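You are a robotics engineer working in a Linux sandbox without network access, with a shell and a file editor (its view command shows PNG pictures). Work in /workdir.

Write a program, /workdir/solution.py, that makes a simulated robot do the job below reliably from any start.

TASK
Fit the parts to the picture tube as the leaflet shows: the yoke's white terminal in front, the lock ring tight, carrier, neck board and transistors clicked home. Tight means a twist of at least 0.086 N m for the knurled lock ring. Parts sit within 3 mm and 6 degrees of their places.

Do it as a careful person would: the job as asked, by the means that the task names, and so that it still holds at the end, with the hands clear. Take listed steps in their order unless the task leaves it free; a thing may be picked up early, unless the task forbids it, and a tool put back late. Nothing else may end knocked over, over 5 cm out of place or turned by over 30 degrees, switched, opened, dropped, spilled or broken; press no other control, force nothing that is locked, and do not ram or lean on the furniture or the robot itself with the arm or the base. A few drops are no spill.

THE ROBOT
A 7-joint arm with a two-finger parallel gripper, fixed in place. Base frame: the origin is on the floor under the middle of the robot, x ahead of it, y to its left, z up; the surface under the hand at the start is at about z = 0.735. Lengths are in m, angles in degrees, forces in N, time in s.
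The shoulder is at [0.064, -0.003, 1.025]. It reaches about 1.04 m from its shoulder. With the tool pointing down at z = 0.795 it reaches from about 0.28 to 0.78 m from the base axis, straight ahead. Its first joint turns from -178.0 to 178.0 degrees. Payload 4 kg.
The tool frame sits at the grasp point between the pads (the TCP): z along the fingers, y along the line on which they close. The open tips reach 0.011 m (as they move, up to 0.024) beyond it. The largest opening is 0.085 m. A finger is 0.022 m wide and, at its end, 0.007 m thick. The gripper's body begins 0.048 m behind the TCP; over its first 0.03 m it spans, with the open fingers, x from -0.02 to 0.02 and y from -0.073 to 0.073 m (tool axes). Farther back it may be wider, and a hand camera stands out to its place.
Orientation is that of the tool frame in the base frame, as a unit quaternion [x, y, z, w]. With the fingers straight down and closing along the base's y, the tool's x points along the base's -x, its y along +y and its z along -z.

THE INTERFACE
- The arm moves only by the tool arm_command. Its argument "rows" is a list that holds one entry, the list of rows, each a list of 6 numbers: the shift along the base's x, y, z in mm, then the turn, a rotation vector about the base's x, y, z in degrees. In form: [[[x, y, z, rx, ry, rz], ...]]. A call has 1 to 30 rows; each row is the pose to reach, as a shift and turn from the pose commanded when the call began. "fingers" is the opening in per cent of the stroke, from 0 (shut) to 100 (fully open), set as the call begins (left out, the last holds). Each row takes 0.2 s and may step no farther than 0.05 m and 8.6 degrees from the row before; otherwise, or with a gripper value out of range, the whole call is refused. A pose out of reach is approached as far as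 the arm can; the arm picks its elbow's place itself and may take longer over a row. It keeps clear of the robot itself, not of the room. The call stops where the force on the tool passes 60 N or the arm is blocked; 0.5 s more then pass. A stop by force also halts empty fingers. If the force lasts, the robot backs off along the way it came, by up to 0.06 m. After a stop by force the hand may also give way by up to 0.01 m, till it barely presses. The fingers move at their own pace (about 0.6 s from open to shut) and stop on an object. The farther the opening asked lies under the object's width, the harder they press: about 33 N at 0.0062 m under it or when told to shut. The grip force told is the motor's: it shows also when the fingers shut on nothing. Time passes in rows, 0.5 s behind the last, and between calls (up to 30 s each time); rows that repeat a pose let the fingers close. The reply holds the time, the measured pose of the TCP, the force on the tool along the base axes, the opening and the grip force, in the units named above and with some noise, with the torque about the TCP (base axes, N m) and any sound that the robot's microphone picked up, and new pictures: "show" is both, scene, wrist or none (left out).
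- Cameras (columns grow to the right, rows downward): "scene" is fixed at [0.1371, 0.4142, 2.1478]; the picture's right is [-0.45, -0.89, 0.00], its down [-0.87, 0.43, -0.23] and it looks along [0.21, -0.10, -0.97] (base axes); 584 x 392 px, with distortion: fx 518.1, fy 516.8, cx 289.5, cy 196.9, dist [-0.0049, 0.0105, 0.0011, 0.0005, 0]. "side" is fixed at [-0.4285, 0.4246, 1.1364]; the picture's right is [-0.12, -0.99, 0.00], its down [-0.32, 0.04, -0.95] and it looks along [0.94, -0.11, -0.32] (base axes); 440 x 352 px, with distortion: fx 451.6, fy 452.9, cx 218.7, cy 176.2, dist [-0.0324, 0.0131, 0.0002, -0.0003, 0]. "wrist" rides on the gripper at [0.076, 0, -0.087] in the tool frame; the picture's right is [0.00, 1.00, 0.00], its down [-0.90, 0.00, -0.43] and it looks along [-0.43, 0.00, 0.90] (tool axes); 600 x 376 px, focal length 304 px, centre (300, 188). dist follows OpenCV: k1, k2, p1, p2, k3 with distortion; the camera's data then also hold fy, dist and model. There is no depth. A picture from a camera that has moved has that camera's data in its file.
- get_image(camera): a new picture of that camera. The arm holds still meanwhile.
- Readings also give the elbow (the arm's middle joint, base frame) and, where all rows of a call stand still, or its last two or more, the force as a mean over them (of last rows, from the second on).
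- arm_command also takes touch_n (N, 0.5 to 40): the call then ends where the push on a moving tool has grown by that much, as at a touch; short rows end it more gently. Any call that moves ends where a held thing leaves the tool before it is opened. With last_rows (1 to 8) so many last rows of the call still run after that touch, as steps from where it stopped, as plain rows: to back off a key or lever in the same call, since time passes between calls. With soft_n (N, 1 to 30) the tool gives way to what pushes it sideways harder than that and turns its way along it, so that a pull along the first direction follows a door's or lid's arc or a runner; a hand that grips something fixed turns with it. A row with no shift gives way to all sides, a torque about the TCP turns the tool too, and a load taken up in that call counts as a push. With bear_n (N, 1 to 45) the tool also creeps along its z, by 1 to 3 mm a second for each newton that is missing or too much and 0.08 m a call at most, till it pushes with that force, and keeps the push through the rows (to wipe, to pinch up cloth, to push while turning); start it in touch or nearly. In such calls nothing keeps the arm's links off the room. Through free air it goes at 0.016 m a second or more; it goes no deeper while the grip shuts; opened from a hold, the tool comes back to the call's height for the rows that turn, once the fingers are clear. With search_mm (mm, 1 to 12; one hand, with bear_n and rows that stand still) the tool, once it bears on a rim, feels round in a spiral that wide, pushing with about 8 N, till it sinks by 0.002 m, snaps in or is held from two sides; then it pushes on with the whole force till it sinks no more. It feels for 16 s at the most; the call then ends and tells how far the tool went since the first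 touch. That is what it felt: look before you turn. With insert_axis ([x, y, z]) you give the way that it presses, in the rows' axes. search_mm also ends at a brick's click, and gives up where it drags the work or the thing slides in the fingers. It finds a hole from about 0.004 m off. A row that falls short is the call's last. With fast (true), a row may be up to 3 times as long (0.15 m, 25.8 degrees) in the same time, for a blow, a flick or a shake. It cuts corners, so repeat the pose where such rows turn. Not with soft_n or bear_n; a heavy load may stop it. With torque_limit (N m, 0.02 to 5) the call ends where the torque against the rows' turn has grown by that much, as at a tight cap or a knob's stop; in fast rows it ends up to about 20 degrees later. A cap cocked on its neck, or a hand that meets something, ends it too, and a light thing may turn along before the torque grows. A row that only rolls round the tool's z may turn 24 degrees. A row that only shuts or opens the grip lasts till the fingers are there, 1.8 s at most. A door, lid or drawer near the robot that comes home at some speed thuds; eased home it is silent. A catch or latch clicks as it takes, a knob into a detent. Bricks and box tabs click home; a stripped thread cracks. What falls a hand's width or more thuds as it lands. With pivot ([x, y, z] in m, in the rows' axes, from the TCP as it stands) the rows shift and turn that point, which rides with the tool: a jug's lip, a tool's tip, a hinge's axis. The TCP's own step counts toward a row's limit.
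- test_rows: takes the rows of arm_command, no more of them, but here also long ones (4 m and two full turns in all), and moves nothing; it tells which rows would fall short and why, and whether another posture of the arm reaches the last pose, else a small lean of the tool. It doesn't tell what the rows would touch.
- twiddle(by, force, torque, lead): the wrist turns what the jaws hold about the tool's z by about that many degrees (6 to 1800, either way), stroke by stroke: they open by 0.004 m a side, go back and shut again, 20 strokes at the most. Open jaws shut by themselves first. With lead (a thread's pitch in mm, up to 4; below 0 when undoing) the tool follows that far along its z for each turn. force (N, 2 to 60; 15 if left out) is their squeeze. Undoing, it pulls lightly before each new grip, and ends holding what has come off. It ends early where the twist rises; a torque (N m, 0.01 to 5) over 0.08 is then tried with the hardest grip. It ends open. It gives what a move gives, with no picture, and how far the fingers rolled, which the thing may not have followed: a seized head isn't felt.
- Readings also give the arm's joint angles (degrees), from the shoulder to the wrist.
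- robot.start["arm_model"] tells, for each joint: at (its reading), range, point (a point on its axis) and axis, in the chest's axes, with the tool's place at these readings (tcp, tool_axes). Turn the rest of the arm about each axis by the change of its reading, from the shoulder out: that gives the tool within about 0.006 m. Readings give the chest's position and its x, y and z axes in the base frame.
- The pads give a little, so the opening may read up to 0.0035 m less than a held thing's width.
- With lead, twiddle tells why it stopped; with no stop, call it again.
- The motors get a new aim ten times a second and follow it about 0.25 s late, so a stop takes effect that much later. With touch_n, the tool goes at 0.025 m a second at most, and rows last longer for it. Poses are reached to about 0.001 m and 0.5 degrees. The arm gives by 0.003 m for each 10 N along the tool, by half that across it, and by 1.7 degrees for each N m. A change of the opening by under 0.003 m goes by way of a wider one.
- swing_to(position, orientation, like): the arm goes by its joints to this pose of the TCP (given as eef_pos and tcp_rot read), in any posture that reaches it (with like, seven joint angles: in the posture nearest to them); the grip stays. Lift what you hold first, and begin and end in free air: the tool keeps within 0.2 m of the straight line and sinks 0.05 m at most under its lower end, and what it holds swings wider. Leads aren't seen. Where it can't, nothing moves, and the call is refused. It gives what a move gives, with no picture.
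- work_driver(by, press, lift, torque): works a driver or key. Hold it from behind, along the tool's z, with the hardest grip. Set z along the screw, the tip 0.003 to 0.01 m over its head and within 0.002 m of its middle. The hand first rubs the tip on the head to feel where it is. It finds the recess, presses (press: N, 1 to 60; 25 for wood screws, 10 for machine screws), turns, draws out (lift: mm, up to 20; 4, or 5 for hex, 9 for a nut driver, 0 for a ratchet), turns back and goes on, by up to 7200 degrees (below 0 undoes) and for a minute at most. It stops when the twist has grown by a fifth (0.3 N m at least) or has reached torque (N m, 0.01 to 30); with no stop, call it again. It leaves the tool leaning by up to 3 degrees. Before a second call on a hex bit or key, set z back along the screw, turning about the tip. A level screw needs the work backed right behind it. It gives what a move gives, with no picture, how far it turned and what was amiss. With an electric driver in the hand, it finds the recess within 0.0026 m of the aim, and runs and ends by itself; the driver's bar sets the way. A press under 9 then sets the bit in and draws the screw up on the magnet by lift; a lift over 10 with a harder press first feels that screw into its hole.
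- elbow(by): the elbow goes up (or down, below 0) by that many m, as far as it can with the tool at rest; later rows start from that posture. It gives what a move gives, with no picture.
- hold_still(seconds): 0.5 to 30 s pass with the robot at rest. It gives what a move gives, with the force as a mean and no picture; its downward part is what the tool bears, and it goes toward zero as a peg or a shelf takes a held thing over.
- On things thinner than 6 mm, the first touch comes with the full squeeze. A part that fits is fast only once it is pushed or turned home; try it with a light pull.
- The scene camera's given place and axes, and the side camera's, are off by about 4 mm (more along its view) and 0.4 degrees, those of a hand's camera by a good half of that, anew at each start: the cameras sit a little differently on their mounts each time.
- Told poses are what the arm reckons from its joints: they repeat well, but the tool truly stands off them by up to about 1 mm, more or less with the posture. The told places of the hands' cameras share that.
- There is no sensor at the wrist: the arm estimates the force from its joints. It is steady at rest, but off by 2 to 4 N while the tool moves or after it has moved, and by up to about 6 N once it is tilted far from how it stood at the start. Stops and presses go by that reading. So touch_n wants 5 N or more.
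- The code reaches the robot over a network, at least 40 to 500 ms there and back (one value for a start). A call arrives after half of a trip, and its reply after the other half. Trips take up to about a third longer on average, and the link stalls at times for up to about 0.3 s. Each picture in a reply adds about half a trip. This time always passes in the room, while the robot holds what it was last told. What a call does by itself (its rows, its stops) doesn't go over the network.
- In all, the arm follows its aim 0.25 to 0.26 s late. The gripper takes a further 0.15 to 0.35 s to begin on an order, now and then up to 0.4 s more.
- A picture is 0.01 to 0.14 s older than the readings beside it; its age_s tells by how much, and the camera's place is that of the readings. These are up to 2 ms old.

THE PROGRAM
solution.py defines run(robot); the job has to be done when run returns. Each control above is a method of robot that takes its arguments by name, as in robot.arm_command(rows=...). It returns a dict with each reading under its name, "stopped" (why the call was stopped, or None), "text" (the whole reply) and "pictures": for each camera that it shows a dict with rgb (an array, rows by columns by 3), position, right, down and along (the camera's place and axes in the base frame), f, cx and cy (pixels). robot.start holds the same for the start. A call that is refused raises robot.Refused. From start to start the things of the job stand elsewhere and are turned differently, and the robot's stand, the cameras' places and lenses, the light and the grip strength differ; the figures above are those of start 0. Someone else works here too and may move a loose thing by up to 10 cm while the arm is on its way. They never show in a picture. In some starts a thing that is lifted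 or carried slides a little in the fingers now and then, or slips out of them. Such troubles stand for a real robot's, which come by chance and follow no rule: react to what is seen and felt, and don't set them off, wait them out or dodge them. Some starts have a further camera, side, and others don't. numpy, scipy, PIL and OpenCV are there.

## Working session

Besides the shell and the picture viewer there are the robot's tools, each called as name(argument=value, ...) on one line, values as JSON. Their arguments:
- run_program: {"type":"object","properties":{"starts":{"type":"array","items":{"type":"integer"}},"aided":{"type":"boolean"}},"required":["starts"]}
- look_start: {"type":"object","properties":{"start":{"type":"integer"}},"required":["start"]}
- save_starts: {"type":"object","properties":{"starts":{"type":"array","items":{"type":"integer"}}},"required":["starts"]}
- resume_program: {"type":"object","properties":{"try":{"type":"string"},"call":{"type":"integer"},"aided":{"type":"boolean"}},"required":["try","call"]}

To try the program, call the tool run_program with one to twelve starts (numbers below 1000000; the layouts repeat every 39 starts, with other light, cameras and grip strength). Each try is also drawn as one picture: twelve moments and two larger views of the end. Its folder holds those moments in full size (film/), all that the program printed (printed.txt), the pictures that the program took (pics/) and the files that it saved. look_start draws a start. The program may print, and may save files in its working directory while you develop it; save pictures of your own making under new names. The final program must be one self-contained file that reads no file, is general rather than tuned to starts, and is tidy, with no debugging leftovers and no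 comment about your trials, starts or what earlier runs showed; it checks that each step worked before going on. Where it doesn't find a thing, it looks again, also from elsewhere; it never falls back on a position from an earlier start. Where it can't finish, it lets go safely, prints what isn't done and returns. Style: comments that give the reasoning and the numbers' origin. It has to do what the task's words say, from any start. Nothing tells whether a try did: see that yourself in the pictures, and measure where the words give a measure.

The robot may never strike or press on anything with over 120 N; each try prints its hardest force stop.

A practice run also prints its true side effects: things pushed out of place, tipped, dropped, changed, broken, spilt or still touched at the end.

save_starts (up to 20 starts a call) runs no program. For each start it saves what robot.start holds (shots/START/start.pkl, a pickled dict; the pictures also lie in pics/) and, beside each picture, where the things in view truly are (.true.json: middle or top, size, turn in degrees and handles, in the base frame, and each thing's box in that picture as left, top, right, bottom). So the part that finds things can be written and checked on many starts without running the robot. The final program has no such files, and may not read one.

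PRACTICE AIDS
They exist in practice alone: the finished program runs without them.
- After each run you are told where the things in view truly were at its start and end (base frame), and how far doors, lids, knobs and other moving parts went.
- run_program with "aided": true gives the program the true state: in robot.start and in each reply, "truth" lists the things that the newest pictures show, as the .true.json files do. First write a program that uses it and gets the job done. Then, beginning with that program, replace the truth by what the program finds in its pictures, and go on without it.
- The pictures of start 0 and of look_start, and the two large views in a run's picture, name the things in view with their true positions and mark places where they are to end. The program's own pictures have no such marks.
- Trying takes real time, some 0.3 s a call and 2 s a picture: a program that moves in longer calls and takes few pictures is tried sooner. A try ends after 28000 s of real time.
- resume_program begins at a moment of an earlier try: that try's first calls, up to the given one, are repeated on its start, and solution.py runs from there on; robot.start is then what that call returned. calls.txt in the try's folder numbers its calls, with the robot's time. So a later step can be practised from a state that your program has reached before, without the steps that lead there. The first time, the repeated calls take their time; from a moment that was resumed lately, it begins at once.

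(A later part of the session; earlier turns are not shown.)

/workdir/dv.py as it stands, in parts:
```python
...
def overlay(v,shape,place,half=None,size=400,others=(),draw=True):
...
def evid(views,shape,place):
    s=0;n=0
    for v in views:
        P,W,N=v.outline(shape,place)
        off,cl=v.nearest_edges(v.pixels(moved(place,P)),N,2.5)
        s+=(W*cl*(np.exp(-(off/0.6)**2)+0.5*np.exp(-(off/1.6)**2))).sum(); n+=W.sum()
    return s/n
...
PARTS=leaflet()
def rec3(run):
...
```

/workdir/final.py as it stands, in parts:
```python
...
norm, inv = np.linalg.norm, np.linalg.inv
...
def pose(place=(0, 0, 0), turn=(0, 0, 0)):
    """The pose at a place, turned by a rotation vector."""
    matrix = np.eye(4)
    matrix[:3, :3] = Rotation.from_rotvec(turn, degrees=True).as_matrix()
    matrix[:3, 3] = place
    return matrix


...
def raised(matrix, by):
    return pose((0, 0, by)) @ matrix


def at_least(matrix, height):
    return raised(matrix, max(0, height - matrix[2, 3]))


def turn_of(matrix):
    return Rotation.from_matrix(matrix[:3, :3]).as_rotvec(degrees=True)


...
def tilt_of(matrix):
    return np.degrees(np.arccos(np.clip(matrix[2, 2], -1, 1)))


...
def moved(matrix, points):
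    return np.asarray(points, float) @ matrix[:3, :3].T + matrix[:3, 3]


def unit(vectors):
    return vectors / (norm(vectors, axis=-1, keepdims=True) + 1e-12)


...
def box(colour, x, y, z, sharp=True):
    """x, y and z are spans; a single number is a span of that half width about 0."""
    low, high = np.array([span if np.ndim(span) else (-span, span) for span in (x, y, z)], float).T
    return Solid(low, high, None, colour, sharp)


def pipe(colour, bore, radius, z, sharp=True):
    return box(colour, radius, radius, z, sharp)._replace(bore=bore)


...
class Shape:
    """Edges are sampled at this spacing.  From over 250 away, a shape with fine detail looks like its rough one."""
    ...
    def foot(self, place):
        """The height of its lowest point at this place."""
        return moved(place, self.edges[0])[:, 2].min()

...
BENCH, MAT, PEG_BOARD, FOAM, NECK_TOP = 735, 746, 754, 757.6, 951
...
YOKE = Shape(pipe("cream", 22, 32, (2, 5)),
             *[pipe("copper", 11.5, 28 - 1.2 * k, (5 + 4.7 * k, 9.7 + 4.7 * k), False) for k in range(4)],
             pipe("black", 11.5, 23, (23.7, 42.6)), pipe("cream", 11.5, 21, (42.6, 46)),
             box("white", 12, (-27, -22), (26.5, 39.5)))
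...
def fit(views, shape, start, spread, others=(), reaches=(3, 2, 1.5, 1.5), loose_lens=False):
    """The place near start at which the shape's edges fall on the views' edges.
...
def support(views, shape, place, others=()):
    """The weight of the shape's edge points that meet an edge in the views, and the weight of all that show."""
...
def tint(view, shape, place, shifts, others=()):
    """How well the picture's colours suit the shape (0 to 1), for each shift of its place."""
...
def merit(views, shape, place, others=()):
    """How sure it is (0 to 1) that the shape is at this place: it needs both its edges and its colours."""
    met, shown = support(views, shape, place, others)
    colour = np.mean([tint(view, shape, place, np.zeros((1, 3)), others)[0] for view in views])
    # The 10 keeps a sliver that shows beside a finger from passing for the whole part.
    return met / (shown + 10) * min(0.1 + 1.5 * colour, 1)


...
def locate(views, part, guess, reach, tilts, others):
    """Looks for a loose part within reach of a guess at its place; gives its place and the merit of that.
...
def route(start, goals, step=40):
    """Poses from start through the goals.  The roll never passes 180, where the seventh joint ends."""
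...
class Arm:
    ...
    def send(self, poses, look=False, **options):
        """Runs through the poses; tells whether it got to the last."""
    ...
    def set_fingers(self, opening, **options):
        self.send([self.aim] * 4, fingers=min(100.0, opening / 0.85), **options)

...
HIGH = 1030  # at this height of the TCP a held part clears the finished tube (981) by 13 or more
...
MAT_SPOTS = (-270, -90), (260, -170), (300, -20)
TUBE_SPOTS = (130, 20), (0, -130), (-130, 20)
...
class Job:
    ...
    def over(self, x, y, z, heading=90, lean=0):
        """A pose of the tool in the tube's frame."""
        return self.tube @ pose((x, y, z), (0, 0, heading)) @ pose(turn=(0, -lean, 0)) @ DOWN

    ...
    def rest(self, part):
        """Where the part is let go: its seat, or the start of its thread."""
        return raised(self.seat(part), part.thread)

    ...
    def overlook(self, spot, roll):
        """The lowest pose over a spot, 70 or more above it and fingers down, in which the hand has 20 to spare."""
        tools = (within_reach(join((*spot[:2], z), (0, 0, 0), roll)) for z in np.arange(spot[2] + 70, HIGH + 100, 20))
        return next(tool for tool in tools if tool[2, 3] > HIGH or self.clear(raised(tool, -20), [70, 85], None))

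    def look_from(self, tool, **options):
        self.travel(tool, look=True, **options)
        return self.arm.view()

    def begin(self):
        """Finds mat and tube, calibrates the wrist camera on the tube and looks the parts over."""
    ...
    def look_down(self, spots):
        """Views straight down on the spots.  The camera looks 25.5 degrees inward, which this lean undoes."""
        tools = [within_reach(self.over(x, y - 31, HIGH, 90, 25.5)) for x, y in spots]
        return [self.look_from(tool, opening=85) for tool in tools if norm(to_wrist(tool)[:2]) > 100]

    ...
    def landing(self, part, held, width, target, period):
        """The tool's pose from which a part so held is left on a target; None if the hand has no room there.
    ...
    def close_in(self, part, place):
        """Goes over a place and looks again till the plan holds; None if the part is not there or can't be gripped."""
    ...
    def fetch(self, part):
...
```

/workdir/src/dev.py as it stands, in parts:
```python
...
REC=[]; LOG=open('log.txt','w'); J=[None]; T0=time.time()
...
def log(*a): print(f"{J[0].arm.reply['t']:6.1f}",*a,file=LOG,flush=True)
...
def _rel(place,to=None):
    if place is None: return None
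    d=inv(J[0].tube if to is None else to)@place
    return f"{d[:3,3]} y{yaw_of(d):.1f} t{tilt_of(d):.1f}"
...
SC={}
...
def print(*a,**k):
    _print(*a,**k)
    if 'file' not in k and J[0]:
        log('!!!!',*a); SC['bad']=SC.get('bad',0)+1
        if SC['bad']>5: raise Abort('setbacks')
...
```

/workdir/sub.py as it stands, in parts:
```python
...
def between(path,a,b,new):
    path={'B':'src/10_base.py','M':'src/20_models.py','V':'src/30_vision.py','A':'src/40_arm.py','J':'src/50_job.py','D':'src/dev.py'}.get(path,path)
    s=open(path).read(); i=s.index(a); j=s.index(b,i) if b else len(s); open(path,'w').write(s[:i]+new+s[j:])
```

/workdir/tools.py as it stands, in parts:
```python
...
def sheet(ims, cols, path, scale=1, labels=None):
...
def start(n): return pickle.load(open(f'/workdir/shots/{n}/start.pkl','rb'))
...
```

```bash
cd /workdir; ls runs | tr '\n' ' '; for d in 030_start114 030_start101; do echo "## $d"; cut -c1-170 runs/$d/log.txt | head -60; done
```

```text
003_start5 004_start5 005_start5 006_start5 007_start5 008_start5 009_start5 010_start0 010_start1 010_start11 010_start12 010_start2 010_start20 010_start3 010_start8 011_start15 011_start28 011_start29 011_start6 012_start12 013_start10 013_start11 013_start13 013_start19 013_start23 013_start27 013_start29 013_start32 013_start36 013_start4 014_start5 015_start5 016_start10 016_start15 016_start27 016_start32 017_start0 017_start10 017_start25 017_start27 018_start43 018_start45 018_start55 018_start58 018_start62 018_start67 018_start69 018_start72 018_start73 018_start74 018_start75 018_start77 019_start43 019_start69 020_start0 021_start0 022_start0 023_start0 024_start43 024_start45 024_start49 024_start58 024_start62 024_start67 024_start74 024_start75 025_start49 026_start45 026_start49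 026_start84 026_start88 026_start90 026_start95 027_start95 028_start95 029_start45 030_start100 030_start101 030_start104 030_start107 030_start109 030_start114 ## 030_start114
   6.4   swing J [30 31  2 60 -1 89 15]
  38.8 stock: missing [] 9s
  38.8 begun: mat [ -0.9 -55.9  -0. ] y0.2 t0.0 leaflet [ 69.6 239.3 735. ] y6.0 t0.0
  38.8 == yoke
  38.8   plan c3 w46 lean 0 roll 3 inpart [ 0.   0.  57.8] y90.0 t0.0 0.0s
  53.8   locate#8 1 10 [184.9 -79.3 746.1] y-34.8 t0.0 0.72 [0.71, 0.72] ERR[0.3 0.6 0.1] y0.2 truetilt 0
  53.8     turn 1 0 lead 6.6
  53.8   plan c0 w46 lean 0 roll 1 inpart [-0.   0.  57.8] y90.0 t0.0 0.0s
  64.5   fetched w 46.1 J [ 34  50  45  87 -39  60  31]
  67.9      > heard: thud
  67.9   DROPPED 0.26 [  61.   -26.  1030.6] y78.6 t179.6
  70.2 !!!! yoke: dropped on purpose
  70.2   release at - F [1.1, -0.2, 1.0]
  92.6   swing J [-14  33 -12  61 -14  70  52]
  93.9 stock: missing [] 11s
  93.9   plan c91 w46 lean 52 roll 62 inpart [ -6.7 -11.7  58.1] y-120.0 t52.0 0.4s
 109.9   locate#12 1 10 [174.6 -45.7 777.9] y-154.9 t94.2 0.2 [0.13, 0.14, 0.15, 0.17, 0.28, 0.3] ERR[-9.2 22.2 53.9] y12.1 truetilt 103
 109.9   locate#12 1 50 [173.4 -46.4 778.3] y-155.5 t92.9 0.19 [0.14, 0.11, 0.15, 0.19, 0.27, 0.29] ERR[-10.5  21.5  54.3] y11.5 truetilt 103
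 121.0   plan c85 w46 lean 50 roll -7 inpart [ 0.  13.5 58.1] y90.0 t52.0 0.5s
 156.5   locate#16 1 10 [ 474.1 -163.7  746. ] y-65.5 t0.0 0.04 [0.04, 0.03, 0.05, 0.08, 0.09] ERR[290.3 -95.8  22. ] y101.5 truetilt 103
 156.5   locate#16 1 50 [ 475.7 -127.6  746. ] y-65.5 t0.0 0.05 [0.05, 0.05, 0.06, 0.08, 0.12] ERR[291.9 -59.7  22. ] y101.5 truetilt 103
 156.5   plan None 1.7s
 191.9   locate#17 1 10 [-61.7  42.1 746. ] y-45.0 t0.0 0.11 [0.11, 0.01, 0.1, 0.0, 0.19] ERR[-245.5  110.    22. ] y122.0 truetilt 103
 191.9   locate#17 1 50 [  2.   74.7 780.3] y1.8 t89.7 0.22 [0.09, 0.01, 0.12, 0.0, 0.3, 0.32] ERR[-181.9  142.6   56.3] y168.8 truetilt 103
 191.9   plan None 2.0s
 224.5   locate#18 1 10 [ 44.9 -63.3 778.2] y-173.5 t92.2 0.24 [0.09, 0.0, 0.11, 0.0, 0.34, 0.34] ERR[-139.     4.6   54.2] y-6.5 truetilt 103
 230.2   locate#19 2 6 [ 43.8 -65.9 778.3] y-172.4 t96.3 0.26 [0.0, 0.29, 0.31, 0.0, 0.26, 0.26] ERR[-140.     2.    54.3] y-5.4 truetilt 103
 230.2     turn 2 0 lead 1.4
 241.1     turn 3 0 lead 1.5
 241.1   plan None 0.3s
 241.1   plan None 2.2s
 276.6   locate#21 1 10 [ 57.3  49.9 735. ] y46.0 t0.0 0.23 [0.27, 0.12, 0.24, 0.25, 0.3, 0.21] ERR[-126.5  117.8   11. ] y-147.0 truetilt 103
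 283.0   locate#22 2 6 [ 54.5  47.7 735. ] y46.0 t0.0 0.19 [0.09, 0.21, 0.12, 0.1, 0.19] ERR[-129.4  115.6   11. ] y-147.0 truetilt 103
 283.0 !!!! yoke: it was not found where the hand can get at it
 300.3 stock: missing [] 13s
 300.3   plan c92 w46 lean 52 roll 62 inpart [ -6.7 -11.7  58.1] y-120.0 t52.0 0.5s
 318.6   locate#26 1 10 [173.8 -46.1 778.1] y-155.3 t92.3 0.19 [0.12, 0.13, 0.13, 0.18, 0.29, 0.29] ERR[-10.   21.7  54.1] y11.7 truetilt 103
 318.6   locate#26 1 50 [173.8 -46.1 778.1] y-155.3 t92.3 0.19 [0.13, 0.12, 0.15, 0.17, 0.29, 0.29] ERR[-10.   21.7  54.1] y11.7 truetilt 103
 330.0   plan None 2.4s
 363.2   locate#30 1 10 [-87.7 -34.4 780. ] y92.1 t100.2 0.1 [0.06, 0.0, 0.07, 0.0, 0.2] ERR[-271.6   33.5   56. ] y-100.9 truetilt 103
 363.2   locate#30 1 50 [-87.5  -0.  781.5] y90.2 t98.5 0.15 [0.14, 0.0, 0.13, 0.0, 0.26, 0.25] ERR[-271.4   67.9   57.5] y-102.8 truetilt 103
 363.2   plan None 2.1s
 396.1   locate#31 1 10 [ 46.9 -61.6 776.9] y-173.1 t90.9 0.22 [0.12, 0.0, 0.12, 0.0, 0.3, 0.32] ERR[-136.9    6.3   52.9] y-6.1 truetilt 103
 396.1   locate#31 1 50 [-15.  -65.3 785. ] y-7.9 t101.4 0.16 [0.12, 0.0, 0.12, 0.0, 0.34, 0.26] ERR[-198.8    2.6   61. ] y159.1 truetilt 103
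 396.1   plan None 2.1s
 429.1   locate#32 1 10 [-62.7  36.3 746. ] y45.2 t0.0 0.08 [0.08, 0.02, 0.1, 0.0, 0.18] ERR[-246.6  104.2   22. ] y-147.8 truetilt 103
 429.1   locate#32 1 50 [-12.8  75.2 777.7] y0.8 t90.8 0.19 [0.07, 0.04, 0.07, 0.0, 0.28, 0.29] ERR[-196.6  143.1   53.7] y167.8 truetilt 103
 429.1   plan None 1.7s
 462.3   locate#33 1 10 [ 56.3  49.6 735. ] y15.9 t0.0 0.31 [0.35, 0.12, 0.25, 0.27, 0.23, 0.18] ERR[-127.6  117.5   11. ] y-177.1 truetilt 103
 469.3   locate#34 2 6 [ 54.9  49.1 732.9] y15.9 t0.6 0.12 [0.07, 0.0, 0.17, 0.09, 0.12] ERR[-129.   116.9    8.9] y-177.1 truetilt 103
 469.3 !!!! yoke: it was not found where the hand can get at it
 488.4   swing J [-13  33 -11  61 -14  70  52]
 489.6 stock: missing [] 13s
 489.6   plan c91 w46 lean 52 roll 62 inpart [ -6.7 -11.7  58.1] y-120.0 t52.0 0.5s
 507.4   locate#38 1 10 [173.  -47.  778.1] y-154.4 t93.4 0.17 [0.13, 0.14, 0.13, 0.18, 0.25, 0.27] ERR[-10.8  20.8  54.1] y12.6 truetilt 103
 507.4   locate#38 1 50 [190.5 -66.9 746. ] y-165.5 t0.0 0.13 [0.13, 0.12, 0.14, 0.2, 0.22] ERR[ 6.6  1.  22. ] y1.5 truetilt 103
 518.5   plan None 2.3s
 543.8   locate#42 1 10 [-61.7 -36.1 746. ] y104.0 t0.0 0.12 [0.12, 0.02, 0.1, 0.02, 0.14] ERR[-245.6   31.8   22. ] y-89.0 truetilt 103
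 543.8   locate#42 1 50 [ -0.7 -65.9 777.3] y5.4 t97.5 0.13 [0.1, 0.0, 0.1, 0.0, 0.24, 0.23] ERR[-184.5    2.    53.3] y172.4 truetilt 103
 543.8   plan None 1.8s
## 030_start101
   9.0   swing J [-13  20  -5  77   2  83   9]
  49.1   swing J [-58  21  -6  80 -20  65  60]
  50.4 stock: missing [] 11s
  50.4 begun: mat [ -0.3 -55.6   0. ] y-0.2 t0.0 leaflet [ 10.  240.3 735. ] y2.0 t0.0
  50.4 == yoke
  50.4   plan c3 w46 lean 0 roll -1 inpart [ 0.   0.  57.8] y90.0 t0.0 0.0s
  67.3   locate#8 1 10 [184.6 -80.8 746.6] y-35.2 t0.0 0.68 [0.67, 0.68] ERR[-0.4 -0.8  0.6] y-0.2 truetilt 0
  67.3     turn 1 0 lead 7.2
  67.3   plan c0 w46 lean 0 roll -0 inpart [ 0.   0.  57.8] y90.0 t0.0 0.0s
  79.6   fetched w 46.1 J [-32  34   4 104  -3  41   3]
  83.5      > heard: thud
  83.5   DROPPED 0.55 [  30.5  -13.8 1030.1] y84.1 t179.8
  85.8 !!!! yoke: dropped on purpose
  85.8   release at - F [-0.9, 0.9, -0.2]
  94.9     turn 1 0 lead 0.3
 103.4     turn 2 6 lead 1.2
 108.8     turn 3 -6 lead 1.8
 111.2   inspect#12 False [ 2.3 -0.1 -0.2] y-6.0 t1.6 [0.12, 0.13] ERR[-251.7   32.9  109.8] y-152.0 truetilt 103
 111.2   plan c23 w46 lean 20 roll 4 inpart [  0.  -10.3  60.2] y90.0 t20.0 0.5s
 127.3   release at - F [-2.9, 2.3, 1.1]
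 130.8 !!!! yoke: the fingers did not close on it
 136.3     turn 1 -96 lead 0.1
 144.7     turn 2 0 lead 0.3
 150.2     turn 3 -6 lead 2.3
 152.6   inspect#16 False [ 2.6 -0.1 -0.1] y-6.0 t2.3 [0.09, 0.11] ERR[-251.4   32.9  109.9] y-152.0 truetilt 103
 152.6   plan c23 w46 lean 20 roll 3 inpart [ 0.  10.3 60.2] y90.0 t20.0 0.5s
 168.8   release at - F [-0.9, 2.1, 0.5]
 172.4 !!!! yoke: the fingers did not close on it
 177.9   inspect#17 False None [0.22, 0.25] 
 198.5   swing J [-58  21  -5  80 -20  65  60]
 199.8 stock: missing [] 31s
 199.8   plan c89 w46 lean 50 roll -31 inpart [  2.9 -10.8  59.2] y-75.0 t45.0 0.6s
 234.6   locate#21 1 10 [277.9 -23.7 778.9] y129.2 t98.3 0.17 [0.08, 0.09, 0.22, 0.17, 0.23, 0.27] ERR[23.9  9.3 50.9] y-16.8 truetilt 103
 234.6   locate#21 1 50 [277.9 -23.7 778.9] y129.2 t98.3 0.17 [0.08, 0.06, 0.22, 0.13, 0.23, 0.27] ERR[23.9  9.3 50.9] y-16.8 truetilt 103
 247.4   plan None 0.3s
 281.0   locate#25 1 10 [-41.1  25.4 778.1] y-178.7 t97.6 0.16 [0.07, 0.0, 0.08, 0.0, 0.26, 0.26] ERR[-295.1   58.4   50.1] y35.3 truetilt 103
 281.0   locate#25 1 50 [  8.4  79.  775.8] y-0.8 t92.7 0.12 [0.08, 0.0, 0.09, 0.0, 0.22] ERR[-245.6  112.    47.8] y-146.8 truetilt 103
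 281.0   plan None 2.4s
 314.4   locate#26 1 10 [ 45.8 -61.3 777.7] y-174.0 t93.4 0.2 [0.1, 0.0, 0.09, 0.0, 0.3, 0.3] ERR[-208.2  -28.3   49.7] y40.0 truetilt 103
 314.4   locate#26 1 50 [ 87.4   7.5 777.2] y-89.4 t93.3 0.21 [0.11, 0.0, 0.11, 0.0, 0.28, 0.31] ERR[-166.6   40.5   49.2] y124.6 truetilt 103
 314.4   plan None 1.4s
 347.6   locate#27 1 10 [ 64.6  30.  735. ] y16.1 t0.0 0.32 [0.36, 0.36, 0.14, 0.03, 0.29, 0.21] ERR[-189.4   63.     7. ] y-129.9 truetilt 103
 354.2   locate#28 2 6 [ 60.7  26.8 734.6] y82.3 t6.1 0.13 [0.09, 0.0, 0.23, 0.18, 0.0, 0.14] ERR[-193.3   59.8    6.6] y-63.7 truetilt 103
 354.2   plan None 0.3s
 390.0   locate#29 1 10 [ 14.4  25.3 779.3] y179.9 t96.7 0.16 [0.09, 0.0, 0.08, 0.0, 0.25, 0.26] ERR[-239.6   58.3   51.3] y33.9 truetilt 103
 390.0   locate#29 1 50 [ 85.2  25.1 778.3] y-89.6 t97.3 0.2 [0.12, 0.0, 0.12, 0.0, 0.29, 0.3] ERR[-168.8   58.1   50.3] y124.4 truetilt 103
 390.0 !!!! yoke: it was not found where the hand can get at it
 396.8   inspect#30 False None [0.19, 0.23] 
 417.3   swing J [-59  21  -6  80 -20  65  60]
 418.6 stock: missing [] 32s
 418.6   plan c134 w46 lean 48 roll -36 inpart [  8.7 -15.1  56.4] y-60.0 t60.0 0.3s
 453.5   locate#34 1 10 [278.  -25.2 776.4] y-71.0 t96.2 0.11 [0.11, 0.09, 0.18, 0.13, 0.21] ERR[24.   7.8 48.4] y143.0 truetilt 103
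 453.5   locate#34 1 50 [278.4 -23.9 780.5] y-72.4 t95.6 0.1 [0.08, 0.08, 0.18, 0.13, 0.2] ERR[24.4  9.1 52.5] y141.6 truetilt 103
 465.9   plan None 0.3s
 474.6   locate#38 1 10 [-42.   25.6 780.8] y-179.6 t98.8 0.16 [0.07, 0.0, 0.07, 0.0, 0.26, 0.26] ERR[-296.    58.6   52.8] y34.4 truetilt 103
 474.6   locate#38 1 50 [-86.2  14.  778.5] y90.1 t95.8 0.16 [0.11, 0.0, 0.11, 0.0, 0.26, 0.26] ERR[-340.2   47.    50.5] y-55.9 truetilt 103
 474.6   plan None 2.3s
 507.9   locate#39 1 10 [ 46.6 -61.4 777.2] y-172.9 t93.6 0.21 [0.1, 0.0, 0.11, 0.0, 0.3, 0.31] ERR[-207.4  -28.4   49.2] y41.1 truetilt 103
 507.9   locate#39 1 50 [ -6.9 -68.6 784.2] y-176.3 t103.1 0.18 [0.13, 0.0, 0.13, 0.0, 0.27, 0.28] ERR[-260.9  -35.6   56.2] y37.7 truetilt 103
 507.9   plan None 1.8s
```

```bash
cd /workdir; cat > tmp/t40.py <<'E'
from dv import *
ims=[];lab=[]
for run,ids in (('030_start114',[12,26]),('030_start101',[21,34])):
    V=rec3(run)
    for i in ids:
        v=V[i]; t=[t for t in v.truth if t['name']=='deflection yoke'][0]; print(t)
        pl,sc=locate([v],PARTS[0],v.place,10,[30,95],v.scenery)
        print(run,i,sc,support([v],YOKE,pl,v.scenery),tint(v,YOKE,pl,np.zeros((1,3)),v.scenery),moved(pl,YOKE.middle),moved(v.fix,np.array(t['centre'])*1000))
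        ims+=[overlay(v,YOKE,pl,size=480,draw=False),overlay(v,YOKE,pl,size=480)]
sheet(ims,4,'tmp/o.png')
E
python tmp/t40.py
```

```text
{'name': 'deflection yoke', 'centre': [0.596, 0.096, 0.772], 'size': [0.064, 0.061, 0.046], 'yaw': 148.0, 'tilt': 103, 'foot_top_z': [0.724, 0.819]}
030_start114 12 0.20010376228817242 (np.float64(69.48086252821811), np.float64(221.52279731001715)) [0.7] [596.2   94.27 776.18] [593.63  95.03 772.  ]
{'name': 'deflection yoke', 'centre': [0.596, 0.096, 0.772], 'size': [0.064, 0.061, 0.046], 'yaw': 148.0, 'tilt': 103, 'foot_top_z': [0.724, 0.819]}
030_start114 26 0.1875814175630913 (np.float64(66.49142245751544), np.float64(221.20903645635644)) [0.69] [594.19  94.77 777.09] [593.63  95.03 772.  ]
{'name': 'deflection yoke', 'centre': [0.474, -0.324, 0.772], 'size': [0.064, 0.061, 0.046], 'yaw': 56.0, 'tilt': 103, 'foot_top_z': [0.728, 0.816]}
030_start101 21 0.16780459906204723 (np.float64(66.77651581606916), np.float64(228.8015328223579)) [0.57] [ 476.06 -327.17  775.47] [ 475.57 -325.28  772.  ]
{'name': 'deflection yoke', 'centre': [0.474, -0.324, 0.772], 'size': [0.064, 0.061, 0.046], 'yaw': 56.0, 'tilt': 103, 'foot_top_z': [0.728, 0.816]}
030_start101 34 0.11470223189507223 (np.float64(52.39003411382369), np.float64(210.64594837803816)) [0.54] [ 475.62 -326.69  773.84] [ 475.57 -325.28  772.  ]
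```

View /workdir/tmp/o.png

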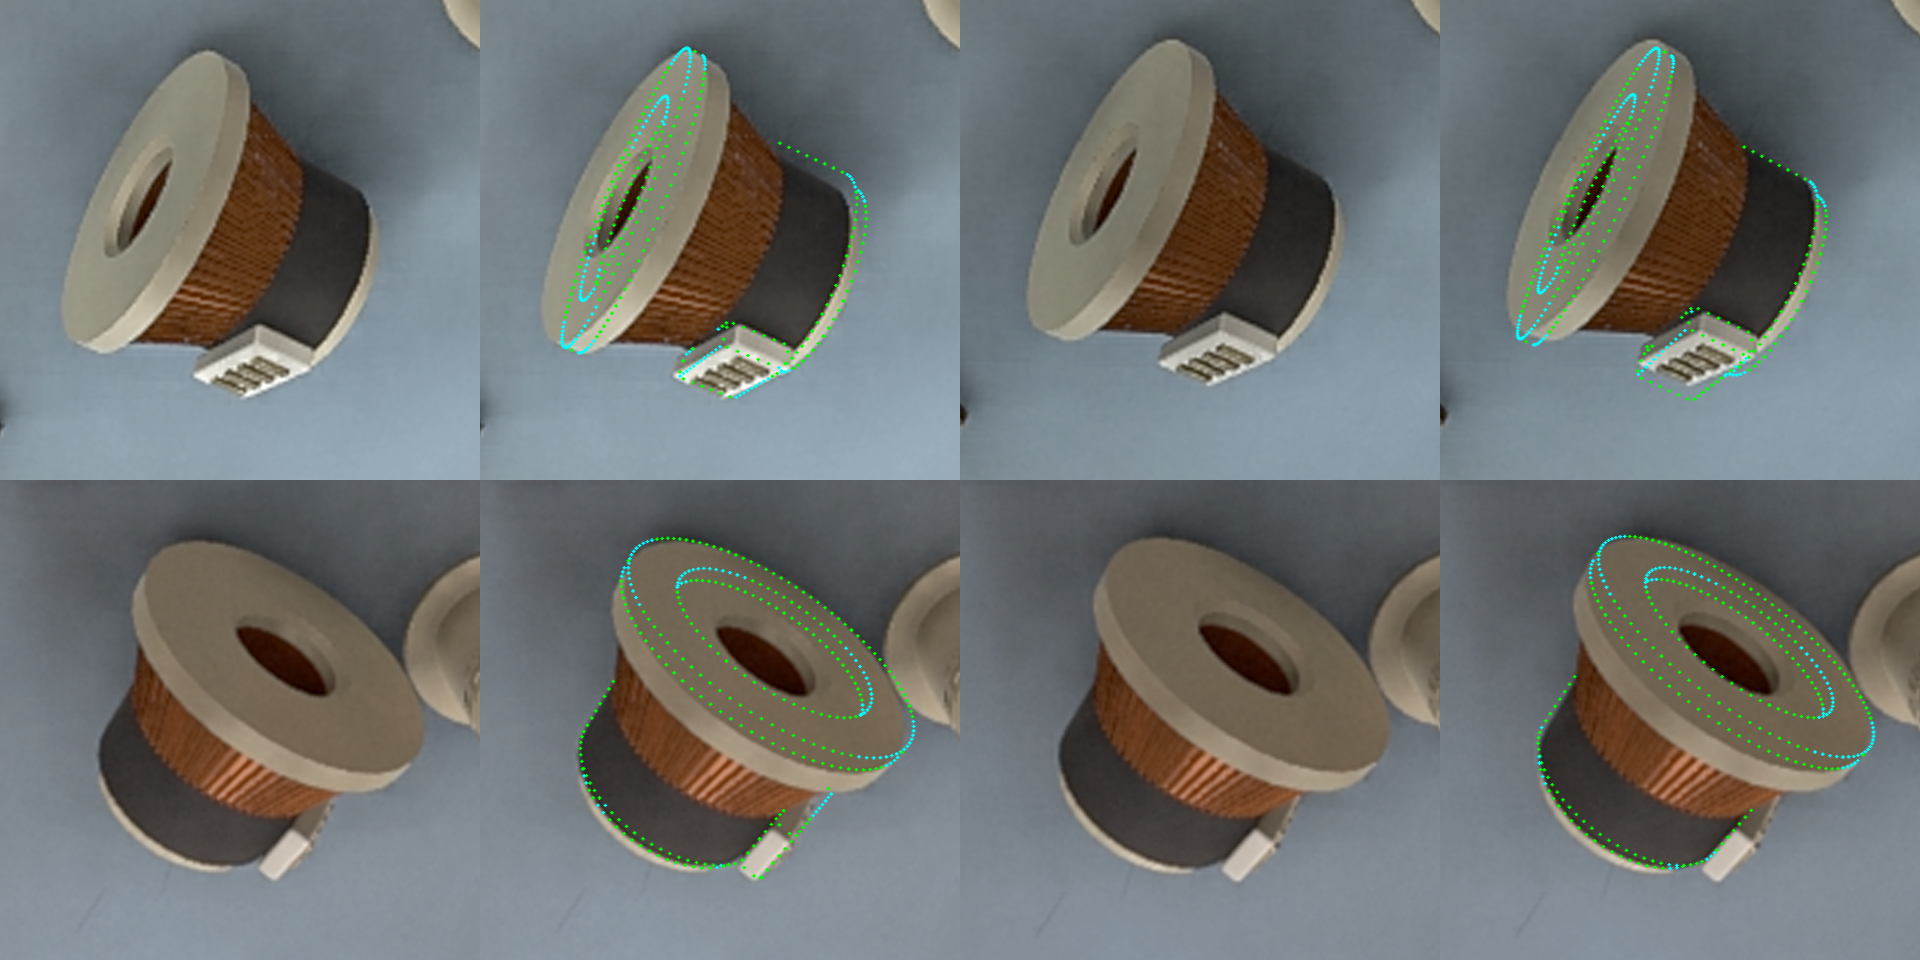

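```bash
cd /workdir; cat > tmp/t41.py <<'E'
from dv import *
def make(b=11.8,rf=32,z0=0,z1=5,c0=27,c1=22,zc=24,rb=22.5,zb=42.6,rt=21,tw=12,t0=27,t1=22,tz0=26.5,tz1=39.5):
    n=4
    return Shape(pipe("cream", b, rf, (z0, z1)),
             *[pipe("copper", b, c0+(c1-c0)*(k+.5)/n, (z1+(zc-z1)*k/n, z1+(zc-z1)*(k+1)/n), False) for k in range(n)],
             pipe("black", b, rb, (zc, zb)), pipe("cream", b, rt, (zb, 46)),
             box("white", tw, (-t0, -t1), (tz0, tz1)))
sets=[]
for run,ids in (('030_start114',[12,26,38]),('030_start101',[21,34])):
    V=rec3(run); vs=[V[i] for i in ids]; v=vs[0]
    pl,sc=locate([v],PARTS[0],v.place,10,[30,95],v.scenery)
    S=make(); piv=pose(S.middle)
    ax=unit(np.cross([0,0,1],pl[:3,2])); c=moved(pl,S.middle)
    R=pose(turn=ax*(103-tilt_of(pl)))@pose(turn=turn_of(pl))
    pl=pose(c-moved(R,S.middle))@R; pl=raised(pl,MAT-S.foot(pl))
    for r in range(3): pl=fit(vs,S,pl,[3,3,3,3,3,5],(),(6,5,4,3,2,1.5))
    print(tilt_of(pl),S.foot(pl),merit(vs,S,pl)); sets.append([vs,pl])
for run,ids in (('030_start114',[8]),('030_start101',[8]),('026_start84',[8]),('026_start90',[8])):
    V=rec3(run); v=V[ids[0]]
    pl,sc=locate([v],PARTS[0],v.place,10,[],v.scenery); print(sc); sets.append([[v],pl])
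prm=dict(b=11.8,rf=32,z0=0,z1=5,zc=24,rb=22.5,zb=42.6,rt=21,tw=12,t0=27,t1=22,tz0=26.5,tz1=39.5,c0=27,c1=22)
for r in (2,1,0.6):
    for k in prm:
        if k in('z0','c0','c1'): continue
        c=prm[k]+np.linspace(-r,r,9)
        e=[sum(evid(vs,make(**{**prm,k:x}),pl)*(2 if len(vs)>1 else 1) for vs,pl in sets) for x in c]
        prm[k]=round(float(c[np.argmax(e)]),2)
    S=make(**prm)
    for s in sets: s[1]=fit(s[0],S,s[1],[3,3,3,3,3,5] if len(s[0])>1 else [3,3,.3,.01,.01,3])
    print(prm,[(round(tilt_of(pl),1),round(S.foot(pl),1),round(merit(vs,S,pl),2)) for vs,pl in sets])
ims=[overlay(vs[0],S,pl,size=480) for vs,pl in sets]
sheet(ims,3,'tmp/o.png')
E
python tmp/t41.py
```

```text
103.14081251328798 744.1690915183019 0.6759571171604144
98.45093173182741 742.8740744245732 0.3832420617827271
0.7237027336360984
0.6806944304134629
0.6898909172341781
0.6689105820307716
{'b': 11.8, 'rf': 32.0, 'z0': 0, 'z1': 5.0, 'zc': 22.5, 'rb': 22.5, 'zb': 42.1, 'rt': 21.0, 'tw': 12.0, 't0': 27.0, 't1': 22.0, 'tz0': 25.5, 'tz1': 39.5, 'c0': 27, 'c1': 22} [(np.float64(103.0), np.float64(744.9), np.float64(0.7)), (np.float64(98.6), np.float64(742.4), np.float64(0.39)), (np.float64(0.0), np.float64(746.3), np.float64(0.66)), (np.float64(0.0), np.float64(746.8), np.float64(0.61)), (np.float64(0.0), np.float64(746.4), np.float64(0.64)), (np.float64(0.0), np.float64(746.5), np.float64(0.6))]
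{'b': 11.8, 'rf': 32.0, 'z0': 0, 'z1': 5.0, 'zc': 23.0, 'rb': 22.75, 'zb': 41.85, 'rt': 21.0, 'tw': 11.75, 't0': 27.0, 't1': 22.0, 'tz0': 25.5, 'tz1': 39.75, 'c0': 27, 'c1': 22} [(np.float64(103.0), np.float64(744.9), np.float64(0.66)), (np.float64(98.6), np.float64(742.2), np.float64(0.37)), (np.float64(0.0), np.float64(746.3), np.float64(0.71)), (np.float64(0.0), np.float64(746.8), np.float64(0.64)), (np.float64(0.0), np.float64(746.4), np.float64(0.68)), (np.float64(0.0), np.float64(746.5), np.float64(0.63))]
{'b': 11.65, 'rf': 32.0, 'z0': 0, 'z1': 5.0, 'zc': 23.6, 'rb': 22.9, 'zb': 42.0, 'rt': 21.15, 'tw': 11.75, 't0': 26.85, 't1': 22.15, 'tz0': 25.5, 'tz1': 39.75, 'c0': 27, 'c1': 22} [(np.float64(103.1), np.float64(744.6), np.float64(0.69)), (np.float64(98.6), np.float64(741.9), np.float64(0.38)), (np.float64(0.0), np.float64(746.2), np.float64(0.73)), (np.float64(0.0), np.float64(746.7), np.float64(0.69)), (np.float64(0.0), np.float64(746.4), np.float64(0.71)), (np.float64(0.0), np.float64(746.5), np.float64(0.67))]
```

View /workdir/tmp/o.png

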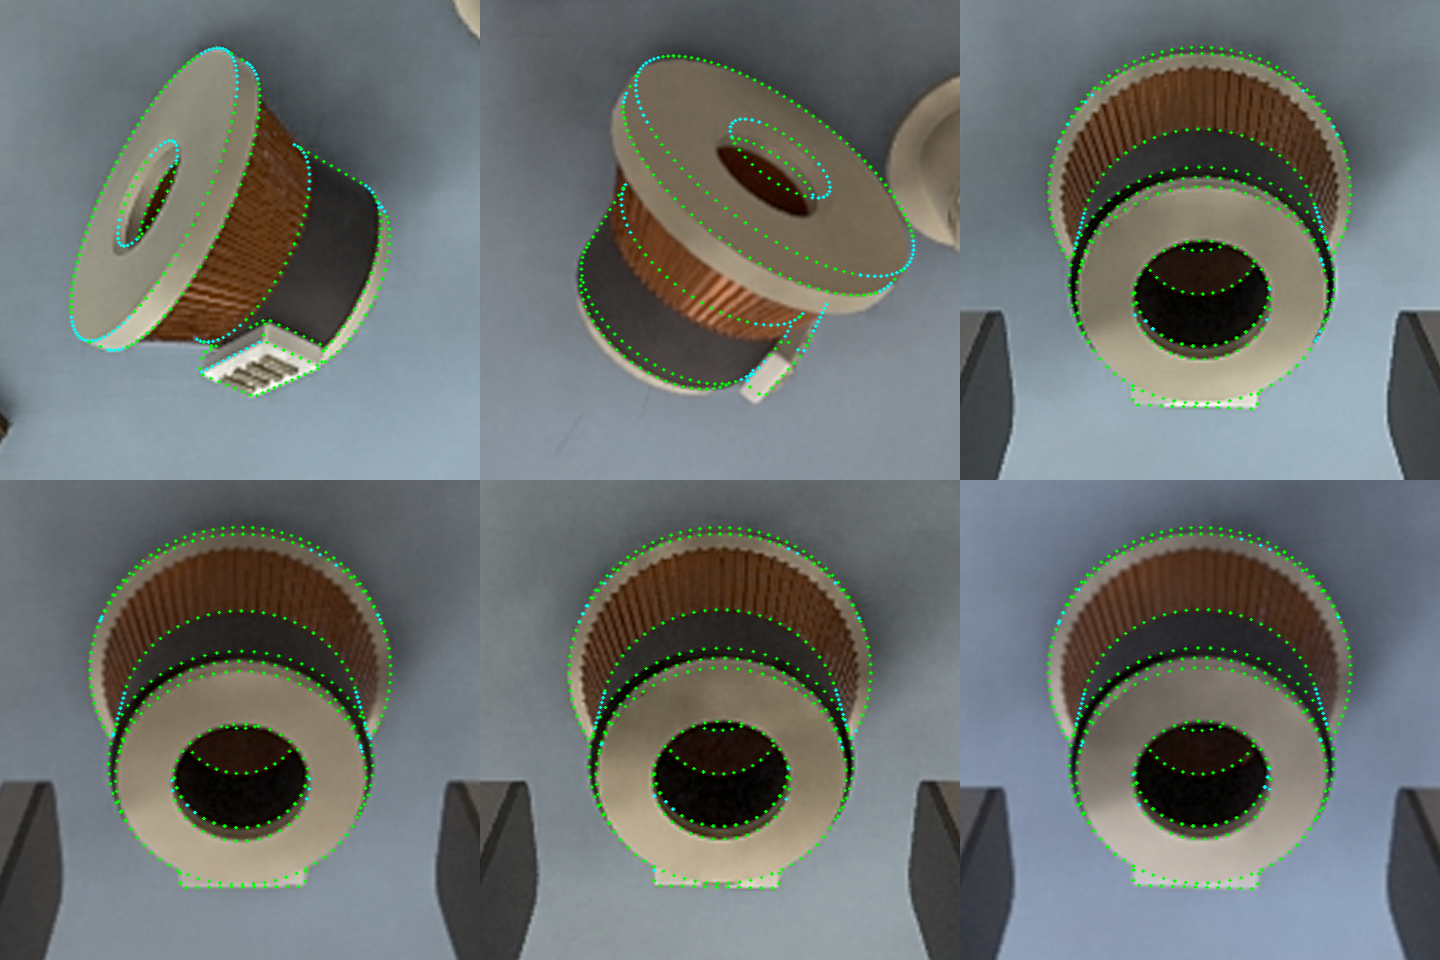

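```bash
cd /workdir; grep -n -i -E "STOP.*(left|held|slip|lost)|thud" runs/0[0-2]*/log.txt | cut -c1-220 | head -30; grep -l -i -E "left the|leaves" runs/0[0-2]*/printed.txt runs/0[0-2]*/calls.txt 2>/dev/null | head
```

```text
runs/014_start5/log.txt:44: 290.3      > STOP stopped in row 4: the held thing left the tool; the commanded pose is now the measured one w 8.0 F [1.8, 4.2, -0.6]
runs/014_start5/log.txt:45: 290.3 !!!! yoke: stopped in row 4: the held thing left the tool; the commanded pose is now the measured one
runs/016_start27/log.txt:13:  98.4      > heard: thud
runs/016_start27/log.txt:14:  98.4      > STOP stopped in row 9: the held thing left the tool; the commanded pose is now the measured one w 0.0 F [-0.7, -0.5, -0.4]
runs/016_start27/log.txt:15:  98.4 !!!! yoke: stopped in row 9: the held thing left the tool; the commanded pose is now the measured one
runs/016_start32/log.txt:8:  85.2      > STOP stopped in row 8: the held thing left the tool; the commanded pose is now the measured one w 0.0 F [-1.4, 3.2, 2.2]
runs/016_start32/log.txt:9:  85.2 !!!! yoke: stopped in row 8: the held thing left the tool; the commanded pose is now the measured one
runs/017_start27/log.txt:12:  97.2      > STOP row 6: the held thing left the tool; the commanded pose is  w 0.0 F [-0.3, -2.4, -2.6] at [169.5   6.3 823.7]
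runs/017_start27/log.txt:13:  97.2 !!!! yoke: stopped in row 6: the held thing left the tool; the commanded pose is now the measured one
runs/018_start69/log.txt:181: 770.1      > STOP row 3: it sank and bears again, or is held from two sides;  w 12.0 F [-0.3, -1.9, 1.3] at [-21.3  -4.2 991.5]
runs/018_start69/log.txt:190: 804.2      > heard: thud
runs/018_start69/log.txt:191: 804.2      > STOP row 26: the held thing left the tool; the commanded pose is w 0.0 F [-1.4, -0.3, -0.3] at [ 209.5  -65.3 1030.2]
runs/018_start69/log.txt:192: 804.2 !!!! green transistor: stopped in row 26: the held thing left the tool; the commanded pose is now the measured one
runs/018_start73/log.txt:198: 800.2      > STOP row 3: it sank and bears again, or is held from two sides;  w 12.0 F [0.3, 0.7, 2.2] at [  1.6  -6.7 990.4]
runs/018_start75/log.txt:179: 738.4      > STOP row 3: it sank and bears again, or is held from two sides;  w 52.1 F [-2.1, -0.4, 0.8] at [ -4.3   0.3 968.5]
runs/018_start75/log.txt:198: 810.5      > heard: thud
runs/018_start75/log.txt:199: 810.5      > STOP row 17: the held thing left the tool; the commanded pose is w 0.0 F [-1.9, 4.4, -0.3] at [ 113.9  -36.9 1030.1]
runs/018_start75/log.txt:200: 810.5 !!!! green transistor: stopped in row 17: the held thing left the tool; the commanded pose is now the measured one
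runs/018_start77/log.txt:194: 789.6      > STOP row 3: it sank and bears again, or is held from two sides;  w 11.9 F [-4.7, -0.1, -0.5] at [ 21.6  -5.1 990.3]
runs/019_start69/log.txt:23: 118.2      > STOP row 1: the held thing left the tool; the commanded pose is  w 0.0 F [1.9, 0.6, -4.4] at [341.5  95.2 784.9]
runs/019_start69/log.txt:24: 118.2 !!!! clamp: stopped in row 1: the held thing left the tool; the commanded pose is now the measured one
runs/019_start69/log.txt:31: 169.7      > STOP row 6: the held thing left the tool; the commanded pose is  w 0.0 F [0.3, 0.2, -0.3] at [344.4  90.  793.3]
runs/019_start69/log.txt:32: 169.7 !!!! clamp: stopped in row 6: the held thing left the tool; the commanded pose is now the measured one
runs/019_start69/log.txt:185: 823.4      > STOP row 3: it sank and bears again, or is held from two sides;  w 52.0 F [-0.6, 0.0, -1.0] at [ -7.    1.  971.3]
runs/020_start0/log.txt:8:  67.0      > STOP row 3: the held thing left the tool; the commanded pose is  w 0.0 F [1.1, -3.0, 0.2] at [212.4  91.2 780.7]
runs/020_start0/log.txt:39: 208.0      > STOP row 3: the held thing left the tool; the commanded pose is  w 0.0 F [1.0, -0.5, 3.1] at [204.5  89.8 823.9]
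runs/024_start43/log.txt:191: 808.6      > STOP row 3: it sank and bears again, or is held from two sides;  w 52.2 F [-2.0, 0.4, 1.8] at [ -0.4   0.3 966.4]
runs/024_start75/log.txt:166: 696.5      > STOP row 9: the held thing left the tool; the commanded pose is  w 0.0 F [0.5, 2.3, -0.1] at [ 329.2   44.2 1031.2]
runs/024_start75/log.txt:167: 696.5 !!!! neck board: stopped in row 9: the held thing left the tool; the commanded pose is now the measured one
runs/024_start75/log.txt:182: 775.4      > STOP row 3: it sank and bears again, or is held from two sides;  w 52.1 F [-2.6, -1.4, 0.4] at [ -4.2   1.3 968.9]
runs/010_start11/printed.txt
runs/014_start5/printed.txt
runs/016_start27/printed.txt
runs/016_start32/printed.txt
runs/017_start27/printed.txt
runs/018_start69/printed.txt
runs/018_start75/printed.txt
runs/019_start69/printed.txt
runs/024_start75/printed.txt
```

```bash
cd /workdir; cat > tmp/e.py <<'E'
from sub import *
between('M','YOKE = Shape(','CLAMP = Shape(','''YOKE = Shape(pipe("cream", 11.6, 32, (0, 5)),
             *[pipe("copper", 11.6, 27.4 - 1.3 * k, (5 + 4.65 * k, 9.65 + 4.65 * k), False) for k in range(4)],
             pipe("black", 11.6, 22.9, (23.6, 42)), pipe("cream", 11.6, 21.1, (42, 46)),
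             box("white", 11.8, (-26.9, -22), (25.5, 39.7)))
''')
E
python tmp/e.py; sed -n 128,140p src/20_models.py
cat > tmp/exp.py <<'E'


def run(robot):
    job=Job(robot); arm=job.arm
    try:
        job.begin()
        rng=np.random.default_rng(int(robot.start['pictures']['wrist']['rgb'].sum()))
        SC['rng']=rng; SC['drop']={}
        order=[14,13,12,11,0,2,1,3,5,6,9]
        for k in order:
            p=job.parts[k]; log('==',p.name); SC['bad']=0
            try:
                if p not in job.places: continue
                plan=job.close_in(p,job.places[p])
                if not plan: continue
                job.leads=lambda p:[None]; ci=job.close_in; job.close_in=lambda *a:plan
                try: job.fetch(p)
                finally: del job.close_in
                f=rng.uniform(0.15,0.85); a=at_least(arm.aim,HIGH); t=job.landing(p,job.held,job.width,job.rest(p),p.period); b=at_least(job.over(0,0,HIGH) if t is None else t,HIGH)
                R=route(arm.aim,[a,b]); n=max(0,int(f*len(R))-2)
                if n: arm.send(R[:n])
                arm.send((R[n:n+4]+R[-1:]*4)[:4],fingers=min(100,(job.width+15)/.85)); log('  DROPPED',round(f,2),n,len(R),_rel(arm.tool)); job.held=None
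            except Setback as e:
                log('setback',e); job.held=None; arm.set_fingers(85)
        vs=job.look_down(MAT_SPOTS+TUBE_SPOTS); T={}
        for r in REC[-len(vs):]:
            for t in r[4]: T[t['name'],tuple(np.round(t['centre'],2))]=t
        T0={(t['name'],tuple(np.round(t['centre'],2))) for t in robot.start['truth']}
        for key,t in T.items():
            if key in T0 or 'tube' in t['name']: continue
            c=moved(SC['fix'],np.array(t['centre'])*1000)
            log('LAY',t['name'],moved(inv(job.tube),c),'tilt',t['tilt'],'view',len(REC))
            if c[2]<700: continue
            for roll in (0,80):
                try: job.look_from(job.overlook(c+[0,0,25],roll),opening=85)
                except Setback as e: log('setback',e)
    finally:
        log('end')
        pickle.dump((robot.start.get('truth'),job.mat,job.tube,REC,job.homes and {p.name+str(job.parts.index(p)):h for p,h in job.homes.items()},job.leaflet),open('rec.pkl','wb'))
E
./build.sh; cat final.py src/dev.py tmp/exp.py > solution.py; python -c "import solution"
```

```text
                out[:, 0], out[:, 1] = np.maximum(norm(points[:, :2], axis=1) - s.high[0], 0), 0
            gaps.append(norm(out, axis=1))
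        return np.min(gaps, 0)


# Heights above the floor and all sizes below were measured in calibrated pictures of the wrist camera.
BENCH, MAT, PEG_BOARD, FOAM, NECK_TOP = 735, 746, 754, 757.6, 951

CRADLE = [box("cradle", 99.4, 82.4, (750.5, 766.4)), box("glass", 84, 68, (766, 790), False)]
NECK = [pipe("glass", 0, 11.3, (838, 939.7)), box("black", 5.35, 3.85, (940, NECK_TOP))]
TUBE = Shape(*CRADLE, *NECK, spacing=3)
MAT_SHAPE = Shape(box("mat", 430, 190, (BENCH, MAT)), spacing=12)
# These three are only there to keep the hand off.
```

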